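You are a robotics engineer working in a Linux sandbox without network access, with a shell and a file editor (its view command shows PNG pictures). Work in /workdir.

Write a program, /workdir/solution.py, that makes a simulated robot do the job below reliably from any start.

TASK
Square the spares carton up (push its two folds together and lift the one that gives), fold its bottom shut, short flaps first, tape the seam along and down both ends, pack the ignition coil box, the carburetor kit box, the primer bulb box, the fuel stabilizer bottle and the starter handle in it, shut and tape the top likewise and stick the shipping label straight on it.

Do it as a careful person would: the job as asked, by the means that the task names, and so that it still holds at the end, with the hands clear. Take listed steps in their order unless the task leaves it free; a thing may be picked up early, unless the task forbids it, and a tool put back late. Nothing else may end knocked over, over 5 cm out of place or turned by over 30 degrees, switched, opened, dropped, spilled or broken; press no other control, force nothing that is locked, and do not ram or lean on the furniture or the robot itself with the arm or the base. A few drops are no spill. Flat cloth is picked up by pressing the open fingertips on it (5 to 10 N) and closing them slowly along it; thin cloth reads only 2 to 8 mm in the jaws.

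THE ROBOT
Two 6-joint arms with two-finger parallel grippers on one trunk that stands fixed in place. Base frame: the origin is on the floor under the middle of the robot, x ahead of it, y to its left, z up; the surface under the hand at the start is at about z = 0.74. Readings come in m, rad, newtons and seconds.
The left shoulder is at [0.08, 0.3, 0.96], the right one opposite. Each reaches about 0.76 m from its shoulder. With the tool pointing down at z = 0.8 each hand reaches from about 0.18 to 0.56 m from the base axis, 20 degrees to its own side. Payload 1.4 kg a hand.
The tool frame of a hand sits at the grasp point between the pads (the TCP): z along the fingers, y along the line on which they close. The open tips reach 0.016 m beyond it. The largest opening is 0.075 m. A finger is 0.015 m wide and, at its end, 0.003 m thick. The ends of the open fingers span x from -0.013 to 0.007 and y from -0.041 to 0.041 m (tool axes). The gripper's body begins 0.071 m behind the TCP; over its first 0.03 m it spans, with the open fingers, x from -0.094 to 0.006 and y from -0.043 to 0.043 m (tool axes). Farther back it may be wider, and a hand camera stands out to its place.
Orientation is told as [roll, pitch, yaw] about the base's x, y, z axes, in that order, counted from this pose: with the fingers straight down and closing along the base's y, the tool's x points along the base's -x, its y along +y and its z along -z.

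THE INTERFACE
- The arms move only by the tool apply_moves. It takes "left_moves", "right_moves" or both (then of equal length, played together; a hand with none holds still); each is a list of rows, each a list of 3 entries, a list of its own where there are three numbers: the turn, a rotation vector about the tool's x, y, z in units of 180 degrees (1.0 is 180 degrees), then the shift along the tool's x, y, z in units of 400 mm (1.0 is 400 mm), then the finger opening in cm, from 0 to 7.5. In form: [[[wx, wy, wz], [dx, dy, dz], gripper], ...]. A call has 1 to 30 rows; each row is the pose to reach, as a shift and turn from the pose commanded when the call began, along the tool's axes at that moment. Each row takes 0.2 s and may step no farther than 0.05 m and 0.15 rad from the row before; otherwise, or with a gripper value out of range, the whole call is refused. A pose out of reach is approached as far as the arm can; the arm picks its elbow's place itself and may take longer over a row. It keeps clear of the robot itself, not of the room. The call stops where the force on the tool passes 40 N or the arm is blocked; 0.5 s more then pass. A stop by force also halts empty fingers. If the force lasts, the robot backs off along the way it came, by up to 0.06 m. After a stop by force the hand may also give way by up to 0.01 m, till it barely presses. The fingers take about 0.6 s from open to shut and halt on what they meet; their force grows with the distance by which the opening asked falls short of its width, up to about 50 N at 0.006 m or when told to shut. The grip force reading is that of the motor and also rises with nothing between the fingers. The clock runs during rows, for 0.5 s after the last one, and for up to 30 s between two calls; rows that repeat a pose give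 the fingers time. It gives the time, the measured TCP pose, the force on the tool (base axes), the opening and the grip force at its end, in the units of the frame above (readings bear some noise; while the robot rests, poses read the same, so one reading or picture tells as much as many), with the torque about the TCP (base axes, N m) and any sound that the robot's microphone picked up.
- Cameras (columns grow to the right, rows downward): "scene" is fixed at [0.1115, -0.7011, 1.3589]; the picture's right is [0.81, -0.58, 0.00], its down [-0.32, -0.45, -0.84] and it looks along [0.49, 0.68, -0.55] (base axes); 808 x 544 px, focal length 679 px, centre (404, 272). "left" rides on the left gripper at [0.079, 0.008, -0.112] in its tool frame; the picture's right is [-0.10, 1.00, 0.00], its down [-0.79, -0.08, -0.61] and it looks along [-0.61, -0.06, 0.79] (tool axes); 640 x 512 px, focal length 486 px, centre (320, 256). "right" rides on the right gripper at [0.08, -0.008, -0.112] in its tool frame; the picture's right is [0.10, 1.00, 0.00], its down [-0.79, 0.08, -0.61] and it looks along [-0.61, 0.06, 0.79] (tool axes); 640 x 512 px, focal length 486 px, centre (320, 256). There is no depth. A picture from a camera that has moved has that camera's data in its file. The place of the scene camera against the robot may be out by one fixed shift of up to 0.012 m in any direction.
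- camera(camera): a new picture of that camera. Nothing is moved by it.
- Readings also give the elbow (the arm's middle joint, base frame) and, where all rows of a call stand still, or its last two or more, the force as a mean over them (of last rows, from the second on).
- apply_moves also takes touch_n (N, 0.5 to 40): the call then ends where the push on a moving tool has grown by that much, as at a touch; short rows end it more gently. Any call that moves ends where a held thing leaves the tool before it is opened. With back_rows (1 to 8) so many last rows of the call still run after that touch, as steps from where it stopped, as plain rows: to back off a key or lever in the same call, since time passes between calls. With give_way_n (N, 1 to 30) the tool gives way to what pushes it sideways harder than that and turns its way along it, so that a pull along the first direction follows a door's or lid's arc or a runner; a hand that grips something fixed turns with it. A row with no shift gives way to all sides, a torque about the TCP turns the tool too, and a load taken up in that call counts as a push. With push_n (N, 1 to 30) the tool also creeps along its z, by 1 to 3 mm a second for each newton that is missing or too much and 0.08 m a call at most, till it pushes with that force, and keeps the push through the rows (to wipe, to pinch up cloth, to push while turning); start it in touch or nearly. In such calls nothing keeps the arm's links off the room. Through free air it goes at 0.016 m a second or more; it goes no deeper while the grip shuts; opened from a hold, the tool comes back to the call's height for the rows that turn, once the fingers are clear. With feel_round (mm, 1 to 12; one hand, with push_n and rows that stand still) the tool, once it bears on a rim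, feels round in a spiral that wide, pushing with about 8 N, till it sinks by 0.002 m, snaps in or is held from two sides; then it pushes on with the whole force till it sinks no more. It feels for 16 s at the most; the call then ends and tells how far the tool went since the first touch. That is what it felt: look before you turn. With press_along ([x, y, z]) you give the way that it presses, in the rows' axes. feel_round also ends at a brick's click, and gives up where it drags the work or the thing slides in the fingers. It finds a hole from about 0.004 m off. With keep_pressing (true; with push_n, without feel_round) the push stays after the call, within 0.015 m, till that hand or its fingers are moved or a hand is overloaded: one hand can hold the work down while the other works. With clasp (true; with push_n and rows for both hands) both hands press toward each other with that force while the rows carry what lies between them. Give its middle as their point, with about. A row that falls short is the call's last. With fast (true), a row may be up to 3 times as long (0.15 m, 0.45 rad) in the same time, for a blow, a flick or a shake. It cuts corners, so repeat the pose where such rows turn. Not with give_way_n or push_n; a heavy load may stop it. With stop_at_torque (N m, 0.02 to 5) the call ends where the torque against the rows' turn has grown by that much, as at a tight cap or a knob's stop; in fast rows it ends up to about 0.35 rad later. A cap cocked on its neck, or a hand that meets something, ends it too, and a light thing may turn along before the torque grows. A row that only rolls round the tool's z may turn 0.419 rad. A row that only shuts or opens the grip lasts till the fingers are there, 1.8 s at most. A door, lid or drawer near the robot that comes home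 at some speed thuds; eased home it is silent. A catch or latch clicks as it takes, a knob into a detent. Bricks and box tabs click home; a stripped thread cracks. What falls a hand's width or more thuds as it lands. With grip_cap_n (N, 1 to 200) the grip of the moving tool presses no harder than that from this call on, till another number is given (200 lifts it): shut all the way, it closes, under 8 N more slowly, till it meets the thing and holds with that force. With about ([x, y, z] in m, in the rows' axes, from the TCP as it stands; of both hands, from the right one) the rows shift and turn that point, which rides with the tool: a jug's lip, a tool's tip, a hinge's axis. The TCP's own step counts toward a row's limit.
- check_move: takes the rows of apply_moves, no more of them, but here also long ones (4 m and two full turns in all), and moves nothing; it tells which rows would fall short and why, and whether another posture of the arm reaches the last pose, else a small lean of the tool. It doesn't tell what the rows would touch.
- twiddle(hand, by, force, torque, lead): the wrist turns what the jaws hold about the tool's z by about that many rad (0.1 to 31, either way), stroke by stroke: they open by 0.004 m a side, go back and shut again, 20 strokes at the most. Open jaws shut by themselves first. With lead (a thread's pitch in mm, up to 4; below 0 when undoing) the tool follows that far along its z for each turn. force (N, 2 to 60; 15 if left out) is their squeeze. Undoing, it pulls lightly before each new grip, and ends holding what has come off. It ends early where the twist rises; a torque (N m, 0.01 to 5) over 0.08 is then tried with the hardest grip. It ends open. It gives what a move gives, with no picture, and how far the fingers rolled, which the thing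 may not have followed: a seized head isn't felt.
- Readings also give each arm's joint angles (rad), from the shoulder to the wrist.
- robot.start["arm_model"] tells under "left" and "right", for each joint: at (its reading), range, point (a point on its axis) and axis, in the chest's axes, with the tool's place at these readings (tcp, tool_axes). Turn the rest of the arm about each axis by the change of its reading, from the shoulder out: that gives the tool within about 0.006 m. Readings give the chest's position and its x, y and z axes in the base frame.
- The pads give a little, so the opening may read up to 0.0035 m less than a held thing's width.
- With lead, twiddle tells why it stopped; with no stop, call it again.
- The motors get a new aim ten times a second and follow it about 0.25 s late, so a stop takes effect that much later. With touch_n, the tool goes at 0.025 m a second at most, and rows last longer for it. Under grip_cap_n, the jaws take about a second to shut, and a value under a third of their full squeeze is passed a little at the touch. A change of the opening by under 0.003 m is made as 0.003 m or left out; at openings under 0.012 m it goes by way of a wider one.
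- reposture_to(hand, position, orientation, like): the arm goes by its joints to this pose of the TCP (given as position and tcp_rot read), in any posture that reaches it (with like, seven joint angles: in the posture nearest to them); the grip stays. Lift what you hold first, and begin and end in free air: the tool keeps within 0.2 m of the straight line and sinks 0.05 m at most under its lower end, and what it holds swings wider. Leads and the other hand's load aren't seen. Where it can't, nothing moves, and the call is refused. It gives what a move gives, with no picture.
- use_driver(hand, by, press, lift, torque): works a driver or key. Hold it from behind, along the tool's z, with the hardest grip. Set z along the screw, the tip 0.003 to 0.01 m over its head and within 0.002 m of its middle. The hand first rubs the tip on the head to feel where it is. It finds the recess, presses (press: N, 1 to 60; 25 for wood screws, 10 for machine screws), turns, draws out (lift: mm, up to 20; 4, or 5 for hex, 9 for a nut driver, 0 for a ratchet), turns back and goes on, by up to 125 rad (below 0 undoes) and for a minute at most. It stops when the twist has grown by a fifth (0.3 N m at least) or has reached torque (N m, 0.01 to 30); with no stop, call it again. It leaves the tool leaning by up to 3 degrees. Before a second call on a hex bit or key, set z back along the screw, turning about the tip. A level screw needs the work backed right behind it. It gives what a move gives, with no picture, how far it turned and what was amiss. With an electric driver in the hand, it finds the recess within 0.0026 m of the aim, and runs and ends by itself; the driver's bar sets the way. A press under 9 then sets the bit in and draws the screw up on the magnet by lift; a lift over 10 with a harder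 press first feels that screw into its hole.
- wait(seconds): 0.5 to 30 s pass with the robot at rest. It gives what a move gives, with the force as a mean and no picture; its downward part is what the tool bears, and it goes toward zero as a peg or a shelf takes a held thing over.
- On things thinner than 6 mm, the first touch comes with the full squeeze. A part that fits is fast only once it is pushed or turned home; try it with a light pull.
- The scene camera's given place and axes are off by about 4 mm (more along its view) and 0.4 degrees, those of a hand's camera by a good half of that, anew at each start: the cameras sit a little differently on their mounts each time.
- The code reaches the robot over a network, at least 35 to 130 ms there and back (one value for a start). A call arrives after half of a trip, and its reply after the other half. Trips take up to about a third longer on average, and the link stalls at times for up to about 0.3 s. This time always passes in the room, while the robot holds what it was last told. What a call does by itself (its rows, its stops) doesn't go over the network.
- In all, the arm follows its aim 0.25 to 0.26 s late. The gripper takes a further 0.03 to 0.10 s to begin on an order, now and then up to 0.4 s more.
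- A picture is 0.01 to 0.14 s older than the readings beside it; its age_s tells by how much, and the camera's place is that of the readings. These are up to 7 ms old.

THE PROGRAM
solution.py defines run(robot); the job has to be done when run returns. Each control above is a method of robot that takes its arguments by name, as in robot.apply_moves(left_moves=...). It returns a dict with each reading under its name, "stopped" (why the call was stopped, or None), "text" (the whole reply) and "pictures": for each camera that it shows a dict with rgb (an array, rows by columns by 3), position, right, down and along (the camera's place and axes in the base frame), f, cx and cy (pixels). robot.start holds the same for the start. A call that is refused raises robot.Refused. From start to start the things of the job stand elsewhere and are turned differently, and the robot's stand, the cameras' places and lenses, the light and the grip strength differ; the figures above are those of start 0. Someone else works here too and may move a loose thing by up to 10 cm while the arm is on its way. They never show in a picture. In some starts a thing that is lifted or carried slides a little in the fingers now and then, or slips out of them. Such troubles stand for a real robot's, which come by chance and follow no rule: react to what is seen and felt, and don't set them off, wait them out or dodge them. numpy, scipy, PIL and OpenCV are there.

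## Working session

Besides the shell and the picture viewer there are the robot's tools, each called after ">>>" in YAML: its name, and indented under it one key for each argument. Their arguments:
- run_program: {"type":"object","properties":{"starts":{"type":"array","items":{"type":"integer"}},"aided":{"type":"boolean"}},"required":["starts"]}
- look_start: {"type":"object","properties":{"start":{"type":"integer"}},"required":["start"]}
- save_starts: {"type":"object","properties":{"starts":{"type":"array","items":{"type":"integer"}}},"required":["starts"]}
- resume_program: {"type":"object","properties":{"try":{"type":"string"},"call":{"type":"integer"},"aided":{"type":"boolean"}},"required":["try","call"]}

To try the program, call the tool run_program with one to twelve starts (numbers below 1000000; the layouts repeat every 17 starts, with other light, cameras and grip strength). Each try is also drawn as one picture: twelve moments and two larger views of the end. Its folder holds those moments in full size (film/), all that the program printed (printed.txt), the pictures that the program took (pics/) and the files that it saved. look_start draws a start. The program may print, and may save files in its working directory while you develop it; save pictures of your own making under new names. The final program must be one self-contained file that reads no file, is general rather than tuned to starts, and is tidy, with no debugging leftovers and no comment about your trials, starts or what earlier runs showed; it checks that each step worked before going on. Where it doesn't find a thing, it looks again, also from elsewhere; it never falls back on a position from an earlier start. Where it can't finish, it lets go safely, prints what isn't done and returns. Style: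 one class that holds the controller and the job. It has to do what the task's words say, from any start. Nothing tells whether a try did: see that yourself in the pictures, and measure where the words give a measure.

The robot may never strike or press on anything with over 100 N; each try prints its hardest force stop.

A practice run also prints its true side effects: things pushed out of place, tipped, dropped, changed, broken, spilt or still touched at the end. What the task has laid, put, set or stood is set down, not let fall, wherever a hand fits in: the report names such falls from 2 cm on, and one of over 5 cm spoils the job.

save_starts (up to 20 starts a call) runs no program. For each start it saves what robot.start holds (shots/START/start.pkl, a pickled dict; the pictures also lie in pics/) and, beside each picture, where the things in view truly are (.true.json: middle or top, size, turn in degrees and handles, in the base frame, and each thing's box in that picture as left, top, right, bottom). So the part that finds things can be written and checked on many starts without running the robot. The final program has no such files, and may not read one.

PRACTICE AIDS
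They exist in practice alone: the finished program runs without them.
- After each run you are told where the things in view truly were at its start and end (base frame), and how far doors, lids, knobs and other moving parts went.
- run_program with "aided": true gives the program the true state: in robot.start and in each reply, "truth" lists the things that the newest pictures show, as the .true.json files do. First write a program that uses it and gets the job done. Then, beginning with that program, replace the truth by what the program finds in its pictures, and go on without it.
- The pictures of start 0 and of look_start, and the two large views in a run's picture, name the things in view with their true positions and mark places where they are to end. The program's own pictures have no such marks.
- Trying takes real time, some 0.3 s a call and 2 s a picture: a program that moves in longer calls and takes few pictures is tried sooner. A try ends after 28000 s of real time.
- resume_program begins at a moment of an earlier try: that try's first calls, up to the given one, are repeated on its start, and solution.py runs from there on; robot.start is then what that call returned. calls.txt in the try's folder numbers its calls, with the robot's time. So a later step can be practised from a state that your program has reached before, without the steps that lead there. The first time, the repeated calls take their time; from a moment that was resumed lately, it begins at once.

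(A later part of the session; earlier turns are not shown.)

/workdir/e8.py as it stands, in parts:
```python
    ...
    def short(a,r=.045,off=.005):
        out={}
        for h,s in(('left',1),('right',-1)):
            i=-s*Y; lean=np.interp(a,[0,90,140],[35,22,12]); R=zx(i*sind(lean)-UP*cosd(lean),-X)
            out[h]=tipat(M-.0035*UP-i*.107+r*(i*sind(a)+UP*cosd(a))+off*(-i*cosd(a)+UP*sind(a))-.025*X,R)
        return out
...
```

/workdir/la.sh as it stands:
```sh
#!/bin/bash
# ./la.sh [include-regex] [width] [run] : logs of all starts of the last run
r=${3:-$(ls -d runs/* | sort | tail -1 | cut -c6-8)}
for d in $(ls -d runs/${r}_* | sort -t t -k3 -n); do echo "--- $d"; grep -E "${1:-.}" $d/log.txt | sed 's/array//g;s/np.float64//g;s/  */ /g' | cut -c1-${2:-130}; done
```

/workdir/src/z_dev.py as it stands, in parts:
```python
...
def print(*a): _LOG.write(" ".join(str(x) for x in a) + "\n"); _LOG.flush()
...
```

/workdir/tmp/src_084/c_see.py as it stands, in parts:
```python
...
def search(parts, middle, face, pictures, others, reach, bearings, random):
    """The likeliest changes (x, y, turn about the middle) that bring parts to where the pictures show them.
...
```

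```bash
cd /workdir; ./la.sh "Trouble|    at |Not done|label seen|Traceback|   tape #" 150
```

```text
--- runs/084_start32
Trouble: the ignition coil box wasn't gripped as it should be
 at take:1348 < transfer:1406 < bring:1553 < clear:1577 < arrange:1587 #203
 tape #508 [0.24 0.22 0.5 0.32 0.64 0.63 0.64 0.64 0.65 0.49 0.49 0.6 0.21 0.63 0.64]
Trouble: stopped in row 4 (right hand): the held thing left the tool; the commanded pose is now the measured one
 at move:846 < nudge:862 < take:1352 < transfer:1406 < pack:2080 #736
Trouble: the ignition coil box has slipped out of the right hand
 at check_holds:772 < play:818 < play:2353 < move:845 < let_go:2227 #738
Trouble: the tape didn't stick
 at roll_tape:2031 < tape:1942 < attempt:2256 #959
Trouble: the tape gun has slipped out of the right hand
 at check_holds:772 < play:818 < play:2353 < travel:1020 < put:1358 #965
Trouble: the right hand found no free way
 at travel:1022 < approach:1304 < take:1334 < roll_tape:1975 < tape:1942 #979
Trouble: the right hand found no free way
 at travel:1022 < approach:1304 < take:1334 < roll_tape:1975 < tape:1942 #989
Trouble: the right hand found no free way
 at travel:1022 < approach:1304 < take:1334 < roll_tape:1975 < tape:1942 #999
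Trouble: the right hand found no free way
 at travel:1022 < approach:1304 < take:1334 < roll_tape:1975 < tape:1942 #1009
Trouble: the right hand found no free way
 at travel:1022 < approach:1304 < take:1334 < roll_tape:1975 < tape:1942 #1019
Not done: taping the top, labelling the carton, checking the label
--- runs/084_start33
Trouble: the long flaps didn't go down
 at shut_long:1921 < attempt:2256 #210
 tape #308 [0.3 0.24 0.38 0.29 0.66 0.62 0.29 0.27 0.5 0.56 0.59 0.62 0.64 0.64 0.66]
 tape #741 [0.42 0.27 0.41 0.38 0.66 0.65 0.65 0.65 0.59 0.61 0.62 0.63 0.63 0.63 0.65]
 label seen [-0.0054 0.0003 -0.1312] 1.0 98 -9.0
--- runs/084_start34
 tape #418 [ nan nan 0.64 0.49 0.64 0.67 0.67 0.67 0.67 0.67 0.66 0.66 0.66 0.54 0.57]
 tape #864 [0.39 0.42 0.44 0.36 0.63 0.63 0.65 0.66 0.65 0.67 0.66 0.67 0.67 0.49 0.54]
 label seen [ 0.0037 -0.001 -1.2539] 0.87 108 -12.0
--- runs/084_start35
Trouble: the carton has been moved
 at check_carton:1285 < reach:1033 < square:1656 < square_up:1699 < attempt:2256 #160
Trouble: the long flaps didn't go down
 at shut_long:1921 < attempt:2256 #285
 tape #395 [0.37 0.34 0.36 0.25 0.67 0.68 0.69 0.67 0.68 0.67 0.67 0.66 0.69 0.53 0.56]
Trouble: the tape has a gap, or doesn't hold the flaps down
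 at tape:1950 < attempt:2256 #802
 tape #884 [ nan nan 0.21 0.19 0.66 0.67 0.66 0.67 0.65 0.68 0.66 0.67 0.46 0.46 0.49]
 label seen [ 0.0091 0.0053 -1.6541] 1.0 107 -12.0
--- runs/084_start36
 tape #358 [0.32 0.28 0.53 0.43 nan nan nan nan nan 0.6 0.62 0.64 0.64 0.65 0.67]
Trouble: the carburetor kit box wasn't where it had been
 at approach:1313 < take:1334 < transfer:1406 < topple:1527 < bring:1548 #447
 tape #815 [0.45 nan 0.32 0.26 0.66 0.66 0.65 0.66 0.65 0.66 0.67 0.67 0.39 0.41 0.44]
Trouble: stopped in row 3 (right hand): the force on the tool passed its limit at 40 N (the readings are from after the stop); the commanded pose is n
 at move:846 < nudge:862 < take_label:2152 < label:2205 < attempt:2256 #839
Trouble: the label is neither on the feeder nor against it
 at see_label:2136 < label:2199 < attempt:2256 #853
Trouble: the label is neither on the feeder nor against it
 at see_label:2136 < label:2199 < attempt:2256 #867
Trouble: the label is neither on the feeder nor against it
 at see_label:2136 < label:2199 < attempt:2256 #881
Trouble: the label is neither on the feeder nor against it
 at see_label:2136 < label:2199 < attempt:2256 #895
Trouble: the label is neither on the feeder nor against it
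 at see_label:2136 < label:2199 < attempt:2256 #909
Trouble: the label is neither on the feeder nor against it
 at see_label:2136 < label:2199 < attempt:2256 #923
Not done: labelling the carton, checking the label
--- runs/084_start37
 tape #342 [0.49 nan 0.36 0.27 0.67 0.67 0.64 0.65 0.63 0.66 0.66 0.66 0.66 0.66 0.66]
 tape #775 [ nan nan 0.36 0.38 0.66 0.64 0.66 0.66 0.66 0.66 0.64 0.66 0.44 0.46 0.49]
 label seen [ 0.0042 0.0046 -2.8803] 0.71 108 -13.0
--- runs/084_start38
Trouble: the long flaps didn't go down
 at shut_long:1921 < attempt:2256 #273
Trouble: the long flaps didn't go down
 at shut_long:1921 < attempt:2256 #300
 tape #415 [ nan nan 0.32 0.25 0.67 0.68 0.67 0.66 0.65 0.65 0.67 0.66 0.66 0.67 0.44]
Trouble: the carburetor kit box wasn't where it had been
 at approach:1313 < take:1334 < transfer:1406 < topple:1527 < bring:1548 #500
 tape #861 [ nan nan 0.23 0.2 0.67 0.64 0.65 0.66 0.64 0.66 0.67 0.39 0.4 0.43 0.46]
 label seen [-0.0045 -0.0036 -0.8883] 0.82 102 -11.0
--- runs/084_start39
 tape #360 [ nan nan 0.3 0.25 0.67 0.67 0.66 0.66 0.66 0.65 0.66 0.67 0.67 0.51 0.56]
Trouble: the tape gun wasn't where it had been
 at approach:1313 < take:1334 < roll_tape:1975 < tape:1942 < attempt:2256 #688
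Trouble: stopped in row 2 (right hand): the force on the tool passed its limit at 43 N (the readings are from after the stop); the commanded pose is n
 at move:846 < take:1338 < roll_tape:1975 < tape:1942 < attempt:2256 #709
Trouble: the tape gun wasn't gripped as it should be
 at take:1348 < roll_tape:1975 < tape:1942 < attempt:2256 #735
Trouble: the tape gun wasn't gripped as it should be
 at take:1348 < roll_tape:1975 < tape:1942 < attempt:2256 #764
Trouble: the tape gun wasn't where it had been
 at approach:1313 < take:1334 < roll_tape:1975 < tape:1942 < attempt:2256 #782
 tape #868 [ 0.44 nan 0.24 0.21 0.66 0.65 0.65 0.6 0.62 0.64 0.65 0.65 0.65 -0.19 -0.16]
Trouble: the tape has a gap, or doesn't hold the flaps down
 at tape:1950 < attempt:2256 #868
 tape #956 [0.41 nan 0.25 0.24 0.66 0.66 0.55 0.59 0.61 0.63 0.64 0.66 0.65 0.41 0.44]
Trouble: the right hand found no free way
 at travel:1022 < lay_label:2176 < label:2206 < attempt:2256 #987
 label seen [ 0.0128 -0.0025 -0.4541] 0.85 106 -8.0
--- runs/084_start41
Trouble: the long flaps didn't go down
 at shut_long:1921 < attempt:2256 #274
Trouble: the long flaps didn't go down
 at shut_long:1921 < attempt:2256 #302
 tape #419 [0.23 0.25 0.46 0.3 0.67 0.67 0.67 0.66 0.67 0.66 0.66 0.66 0.66 0.56 0.55]
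 tape #829 [0.43 0.41 0.31 0.29 0.5 0.54 0.57 0.6 0.62 0.63 0.64 0.65 0.65 0.66 0.54]
 label seen [ 0.0011 -0.0046 -1.0284] 1.0 110 -61.0
--- runs/084_start42
 tape #392 [0.39 0.35 0.34 0.22 nan 0.24 0.23 0.22 0.21 0.57 0.61 0.63 0.66 0.65 0.66]
 tape #805 [0. nan 0.22 0.19 0.66 0.66 0.65 0.66 0.65 0.67 0.67 0.66 0.41 0.43 0.48]
Trouble: the tape has a gap, or doesn't hold the flaps down
 at tape:1950 < attempt:2256 #805
 tape #888 [0.39 nan 0.29 0.2 0.64 0.63 0.66 0.65 0.66 0.66 0.66 0.66 0.67 0.67 0.67]
 label seen [-0.004 -0.001 -0.5249] 1.0 107 -10.0
--- runs/084_start45
Trouble: the long flaps didn't go down
 at shut_long:1921 < attempt:2256 #265
Trouble: the long flaps didn't go down
 at shut_long:1921 < attempt:2256 #294
 tape #411 [0.41 0.39 0.26 0.21 nan nan 0.23 0.61 0.58 0.56 0.6 0.64 0.62 0.65 0.66]
 tape #816 [0.43 nan 0.22 0.19 0.65 0.65 0.64 0.64 0.59 0.61 0.6 0.61 0.62 0.62 0.41]
 label seen [-0.0071 0.0014 -0.1634] 0.71 102 -10.0
--- runs/084_start48
 tape #364 [0.37 0.32 0.39 0.28 0.49 0.33 0.31 0.32 0.3 0.54 0.58 0.61 0.64 0.64 0.67]
Trouble: the starter handle wasn't gripped as it should be
 at take:1348 < transfer:1406 < pack:2080 < attempt:2256 #633
 tape #829 [0.48 nan 0.34 0.38 0.66 0.65 0.66 0.67 0.67 0.65 0.66 0.65 0.48 0.5 0.52]
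 label seen [ 0.0002 0.0033 -1.5568] 0.96 105 -13.0
```

```bash
cd /workdir; grep -c "long flaps didn" runs/07[45]_*/log.txt | grep -v ":0" | tr '\n' ' '; echo; for s in 33 38; do echo "--- $s"; sed -n "/MARK folding the bottom's short/,/MARK folding the bottom's long/p" runs/084_start$s/log.txt | grep -v "^  #" | sed 's/  */ /g' | cut -c1-120 | head -42; done
```

```text
runs/074_start6/log.txt:1 runs/075_start28/log.txt:7 
--- 33
MARK folding the bottom's short flaps call 179 t 381.9 cpu 57
 carry [ 0.42 -0.02] -36 [ 0. 0. -1.] 1.13
 find carton #192 5 1 -1 mm 0.1 deg sk 92/92 0.92 276 | -25 -4 -1 mm -52.6 deg sk 81/92 0.31 263
 plans [0.71, 0.85]
 sweep left 0 off 0.002 f 0.3 [-0.1 -0.3 -0.6]
 sweep right 1 off 0.002 f 0.2 [ 0.4 -0.1 -0.4]
 sweep left 10 off 0.003 f 4.8 [-1.9 -4. -3.1]
 sweep right 20 off 0.002 f 4.6 [ 2.5 2.8 -3.1]
 sweep left 22 off 0.003 f 7.8 [-2.9 -5.9 -5. ]
 sweep right 32 off 0.015 f 6.5 [ 3.4 4.5 -3.3]
== bent #203 at [ 0.421 -0.015 0.864] x -35.1 z [-0. -0. -1.] skew 89 bot [16 85 25 94] top [0 0 1 ?]
 find carton #210 5 -0 -1 mm -0.0 deg sk 89/88 0.95 306 | 5 -0 -1 mm -0.0 deg sk 89/88 0.95 306
Trouble: the long flaps didn't go down
 at shut_long:1921 < attempt:2256 #210
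== trouble #211 at [ 0.419 -0.018 0.864] x -35.0 z [-0. 0. -1.] skew 88 bot [4 84 10 94] top [0 ? 1 0]
 find carton #219 4 2 -1 mm 0.4 deg sk 89/88 0.93 310
 plans [0.67, 0.81]
 sweep left 15 off 0.002 f -0.7 [-0.4 0.9 1. ]
 sweep right 5 off 0.002 f 0.6 [ 0.6 0.3 -0.7]
 sweep left 25 off 0.001 f 5.9 [-0.8 -5.1 -4. ]
 sweep right 21 off 0.002 f 5.4 [ 2.9 3.3 -3.6]
 sweep left 38 off 0.002 f 8.9 [-2.4 -6.1 -6.3]
 sweep right 38 off 0.001 f 7.3 [ 3.4 4.2 -5. ]
 sweep left 54 off 0.002 f 9.1 [-2.1 -5.2 -7.3]
 sweep right 60 off 0.002 f 7.4 [ 2.4 3.4 -6.2]
 sweep left 72 off 0.001 f 8.7 [-0.6 -3.5 -8. ]
 sweep right 87 off 0.003 f 5.9 [ 0.4 0.8 -5.8]
 sweep left 86 off 0.003 f 10.1 [ 1.2 -3.3 -10. ]
 sweep right 95 off 0.001 f 5.0 [-0.6 -0.4 -4.9]
 sweep left 84 off 0.002 f 9.9 [ 0.9 -2.7 -9.8]
 sweep right 95 off 0.000 f 5.2 [-0.6 -0.3 -5.1]
== bent #233 at [ 0.415 -0.023 0.864] x -34.8 z [ 0. 0. -1.] skew 90 bot [90 90 90 94] top [2 0 ? 0]
 find carton #240 6 1 -1 mm 0.6 deg sk 90/90 0.91 273 | 6 0 -1 mm 0.4 deg sk 90/90 0.80 245
MARK folding the bottom's long flaps call 240 t 462.1 cpu 64
--- 38
MARK folding the bottom's short flaps call 241 t 440.4 cpu 60
 carry [ 0.42 -0.02] -36 [ 0. 0. -1.] 1.13
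 find carton #254 7 -3 -1 mm -0.7 deg sk 90/89 0.80 253 | -22 -18 -1 mm -46.4 deg sk 94/89 0.32 255
 plans [0.68, 0.86]
 sweep left -2 off 0.002 f 0.5 [-0.2 -0.4 -0.5]
 sweep right 0 off 0.003 f 0.3 [ 0.1 0.2 -0.7]
 sweep left 10 off 0.001 f 4.4 [-1.9 -3.6 -2.4]
 sweep right 19 off 0.003 f 4.5 [ 1.8 3.3 -3. ]
 sweep left 20 off 0.001 f 7.0 [-2.8 -5.4 -3.9]
 sweep right 32 off 0.008 f 7.2 [ 3. 5.3 -3.9]
 sweep left 42 off 0.010 f 6.8 [-3.2 -5. -3.6]
 sweep right 50 off 0.020 f 8.4 [ 3.6 6.6 -4.7]
== bent #266 at [0.423 0.002 0.864] x -30.3 z [-0. 0. -1.] skew 87 bot [13 96 53 91] top [-2 0 2 1]
 find carton #273 7 -2 -1 mm -0.7 deg sk 87/87 0.86 292 | 7 -2 -1 mm -0.7 deg sk 87/87 0.86 292
 find leaflet #273 14 0 mm 1.3 deg 0.36 133 | 13 -1 mm 1.0 deg 0.35 135
Trouble: the long flaps didn't go down
 at shut_long:1921 < attempt:2256 #273
== trouble #274 at [ 0.421 -0.008 0.864] x -31.2 z [ 0. -0. -1.] skew 87 bot [6 96 26 91] top [0 ? ? 1]
 find carton #282 7 -3 -1 mm -0.8 deg sk 88/87 0.70 282
 plans [1.23, 0.87]
 sweep left 28 off 0.002 f -0.4 [0.4 0.3 0. ]
 sweep right 5 off 0.003 f 0.4 [ 0.2 0.3 -0.4]
 sweep left 49 off 0.004 f 3.0 [-0.6 -2.3 -2. ]
 sweep right 23 off 0.003 f 5.2 [ 1.6 3.9 -3.5]
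 sweep left 71 off 0.009 f 3.5 [-1. -2.7 -2.8]
 sweep right 39 off 0.010 f 6.8 [ 2.7 5.1 -3.6]
 sweep left 97 off 0.005 f 2.7 [-0.6 -0.1 -2.7]
 sweep right 68 off 0.008 f 4.0 [ 1.2 3. -3.1]
 sweep left 97 off 0.003 f 2.5 [-0.6 0.3 -2.5]
 sweep right 113 off 0.012 f 0.2 [ 0.3 0.7 -0.6]
== bent #293 at [0.442 0.025 0.864] x -29.1 z [-0. 0. -1.] skew 87 bot [7 96 87 91] top [-1 0 3 1]
 find carton #300 8 -2 -1 mm -0.1 deg sk 88/87 0.85 288 | 8 -3 -1 mm -0.4 deg sk 89/87 0.79 282
Trouble: the long flaps didn't go down
 at shut_long:1921 < attempt:2256 #300
== trouble #301 at [0.445 0.031 0.864] x -30.0 z [-0. 0. -1.] skew 87 bot [7 96 49 90] top [0 ? ? 1]
 find carton #309 8 -4 -1 mm -0.2 deg sk 87/87 0.85 341
 carry [ 0.42 -0.02] -36 [ 0. 0. -1.] 1.13
 find carton #323 7 -3 -1 mm 0.9 deg sk 88/87 0.89 223 | 7 -3 -1 mm 0.9 deg sk 88/87 0.89 220
 find leaflet #323 9 -36 mm 0.6 deg 0.24 143 | 10 -40 mm 0.8 deg 0.23 144
 plans [1.18, 0.78]
 sweep left 52 off 0.001 f -0.7 [0.1 0.7 0.4]
 sweep left 77 off 0.001 f 1.9 [-0.3 0.4 -2. ]
```

```bash
cd /workdir && cat > p34.py <<'E'
import sys,re,glob
for run in sys.argv[1:]:
  for d in sorted(glob.glob(f'runs/{run}_*'),key=lambda d:int(d.split('start')[1])):
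    t=open(d+'/log.txt').read()
    for end in ('bottom','top'):
        m=re.search(f"MARK folding the {end}'s short.*?(== bent[^\n]*)",t,re.S)
        if not m: continue
        b=m[0]; sw=re.findall(r'sweep (\w)\w+ (-?\d+) off (\S+) f (\S+)',b); c=re.findall(r'carry \[(.*?)\] (-?\d+)',b); fc=re.findall(r'find carton #\d+ (\S+ \S+) \S+ mm (\S+) deg',b)
        bent=re.search(r'x (\S+) z.*skew (\d+) bot \[(.*?)\] top \[(.*?)\]',m[1])
        print(d[5:].replace('_start','_'),end[0],c[-1][1] if c else '',fc[-1] if fc else '',re.findall(r'plans (.*)',b)[:1],' '.join(f"{a}/{int(float(o)*1e3)}/{float(f):.0f}" for h,a,o,f in sw[2:8]),bent and (bent[1],bent[2],bent[3 if end=='bottom' else 4]))
E
python3 p34.py 075 084 | grep " b " | tr -d "'" | cut -c1-170; diff tmp/src_075/g_job.py src/g_job.py | head -60
```

```text
075_17 b -30 (-7 0, -0.2) [[0.83, 0.91]] 14/1/5 21/2/5 30/1/7 37/1/8 53/2/6 61/2/7 (-28.8, 88, 90 90 90 95)
075_18 b -36 (0 4, 0.3) [[0.74, 0.88]] 10/3/5 18/2/4 23/2/7 36/1/7 42/3/8 61/3/6 (-33.1, 88, 90 92 90 93)
075_19 b -36 (-5 -0, 0.3) [[0.66, 0.85]] 14/3/5 19/2/5 27/2/7 35/2/8 49/2/7 57/4/8 (-34.7, 89, 90 94 87 90)
075_21 b -36 (-1 -5, 0.1) [[0.66, 0.86]] 10/0/5 22/3/5 22/1/8 38/3/8 44/1/7 61/2/8 (-35.0, 88, -1 0 4 ?)
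075_23 b -36 (-3 7, 0.4) [[0.68, 0.86]] 13/2/5 20/1/6 29/2/7 38/2/8 51/1/8 60/1/8 (-33.1, 89, 90 92 90 92)
075_25 b -36 (-6 4, 0.1) [[0.67, 0.86]] 11/3/5 19/1/6 26/3/7 38/1/7 48/1/8 60/3/8 (-33.1, 88, 89 92 90 91)
075_26 b -36 (3 2, -0.1) [[0.69, 0.87]] 10/1/5 17/1/5 23/1/8 35/1/7 40/1/9 55/3/8 (-33.9, 88, 90 93 90 96)
075_27 b -36 (-7 -2, 0.3) [[0.67, 0.87]] 15/1/5 17/2/5 31/2/7 33/1/8 49/1/9 57/2/7 (-29.7, 89, 90 90 90 90)
075_28 b -36 (-11 -1, 0.1) [[0.61, 0.85]] 12/3/4 18/2/6 20/2/7 34/3/9 41/3/8 57/4/8 (-33.1, 90, 90 92 90 92)
075_29 b -36 (-4 -1, -0.6) [[0.7, 0.87]] 11/2/5 19/2/5 24/2/7 37/2/7 46/1/7 60/2/7 (-33.1, 88, 87 92 90 90)
075_30 b -36 (4 9, 0.4) [[0.66, 0.86]] 13/1/5 18/1/5 27/2/8 34/2/8 51/2/7 56/3/7 (-33.6, 91, 90 90 90 95)
075_31 b -36 (-11 1, -0.1) [[0.67, 0.86]] 12/1/4 21/3/5 24/0/7 35/3/8 46/0/7 54/1/9 (-35.9, 88, 90 92 90 93)
084_32 b -36 (-0 5, -0.8) [[0.67, 0.86]] 15/1/5 21/3/4 31/1/8 38/3/7 56/2/7 60/4/6 (-29.8, 88, 86 91 89 94)
084_33 b -36 (5 1, 0.1) [[0.71, 0.85]] 10/3/5 20/2/5 22/3/8 32/15/6 (-35.1, 89, 16 85 25 94)
084_34 b -30 (-3 1, 0.2) [[0.84, 0.89]] 13/1/6 20/1/5 26/2/8 33/13/7 49/8/6 46/9/11 (-27.9, 87, 90 94 90 95)
084_35 b -36 (0 2, 0.1) [[0.67, 0.86]] 9/3/5 21/2/5 22/2/7 34/11/8 46/9/7 56/20/8 (-26.8, 87, 9 91 58 93)
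084_36 b -36 (-7 -5, -0.0) [[0.77, 0.89]] 10/1/5 21/3/6 25/1/7 40/3/8 45/1/8 64/1/7 (-32.2, 88, 90 94 90 92)
084_37 b -36 (-5 1, 0.2) [[0.74, 0.89]] 11/2/5 20/2/5 24/0/7 33/9/8 46/3/7 54/7/9 (-33.4, 87, 90 94 87 95)
084_38 b -36 (7 -3, -0.7) [[0.68, 0.86]] 10/1/4 19/3/4 20/1/7 32/8/7 42/10/7 50/20/8 (-30.3, 87, 13 96 53 91)
084_39 b -36 (-15 -4, -1.3) [[0.71, 0.85]] 12/1/5 18/2/5 28/2/7 31/4/8 54/2/6 50/2/10 (-34.3, 90, 90 94 90 94)
084_41 b -30 (-1 1, -0.2) [[0.8, 0.92]] 12/1/5 20/3/5 26/2/7 30/14/8 (-27.9, 90, 14 94 31 95)
084_42 b -36 (-9 1, -0.2) [[0.67, 0.86]] 11/1/5 18/3/5 22/1/8 34/3/8 43/1/8 58/3/8 (-33.7, 89, 88 94 90 95)
084_45 b -36 (-2 -0, -0.1) [[0.7, 0.84]] 12/3/5 18/1/5 26/4/8 30/11/7 45/7/8 47/24/7 (-31.0, 90, 13 90 55 95)
084_48 b -36 (-9 6, 0.4) [[0.75, 0.9]] 13/3/5 21/0/6 31/2/7 40/1/8 54/2/8 62/2/8 (-33.0, 88, 87 92 90 95)
5c5,7
<         """How both hands clasp the carton by two walls and take it to the goal: their ways and the plan's worth."""
---
>         """How both hands clasp the carton by two walls and take it to the goal: their ways and the plan's worth.
> 
>         A carton that is tipped is clasped a little above its weight's middle, so that it hangs as it is to stand."""
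13a16
>         pivot = (0.012 * goal.axes[2] + 0.011 * UP * len(start.taped)) * (start.axes[2] @ goal.axes[2] < 0.5)
17c20
<             spot = normal * (np.abs(normal) @ vec(LENGTH, WIDTH, 0) / 2 + CARD + gap)
---
>             spot = pivot + normal * (np.abs(normal) @ vec(LENGTH, WIDTH, 0) / 2 + CARD + gap)
33,35c36
<         return SimpleNamespace(worth=worth, goal=goal, ways=ways,
<                                note=(normal, {h: (around[k], lean[k], flip[k], roll[k]) for h, k in picks.items()}),  #D
<                                )
---
>         return SimpleNamespace(worth=worth, goal=goal, ways=ways)
38c39
<         print("   carry", plan.goal.origin[:2], round(heading(plan.goal.axes[:, 0])), plan.goal.axes[:, 2].round(), round(plan.worth, 2), str(plan.note).replace("np.int64", ""))  #D
---
>         print("   carry", plan.goal.origin[:2], round(heading(plan.goal.axes[:, 0])), plan.goal.axes[:, 2].round(), round(plan.worth, 2))  #D
47c48
<     def good_enough(plans):
---
>     def good_enough(plans, worth=0.35):
52c53
<             if plan.worth > 0.35:
---
>             if plan.worth > worth:
```

```bash
cd /workdir && wc -l src/*.py && ls runs | tail -20
```

```text
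   211 src/a_geo.py
   218 src/b_things.py
   242 src/c_see.py
   376 src/d_move.py
   280 src/e_look.py
   270 src/f_arrange.py
   104 src/f_square.py
   220 src/g_job.py
   140 src/h_tape.py
   156 src/i_pack.py
    67 src/j_run.py
   114 src/z_dev.py
  2398 total
076_start21
077_start21
078_start21
079_start31
080_start31
081_start14
082_start14
083_start14
084_start32
084_start33
084_start34
084_start35
084_start36
084_start37
084_start38
084_start39
084_start41
084_start42
084_start45
084_start48
```

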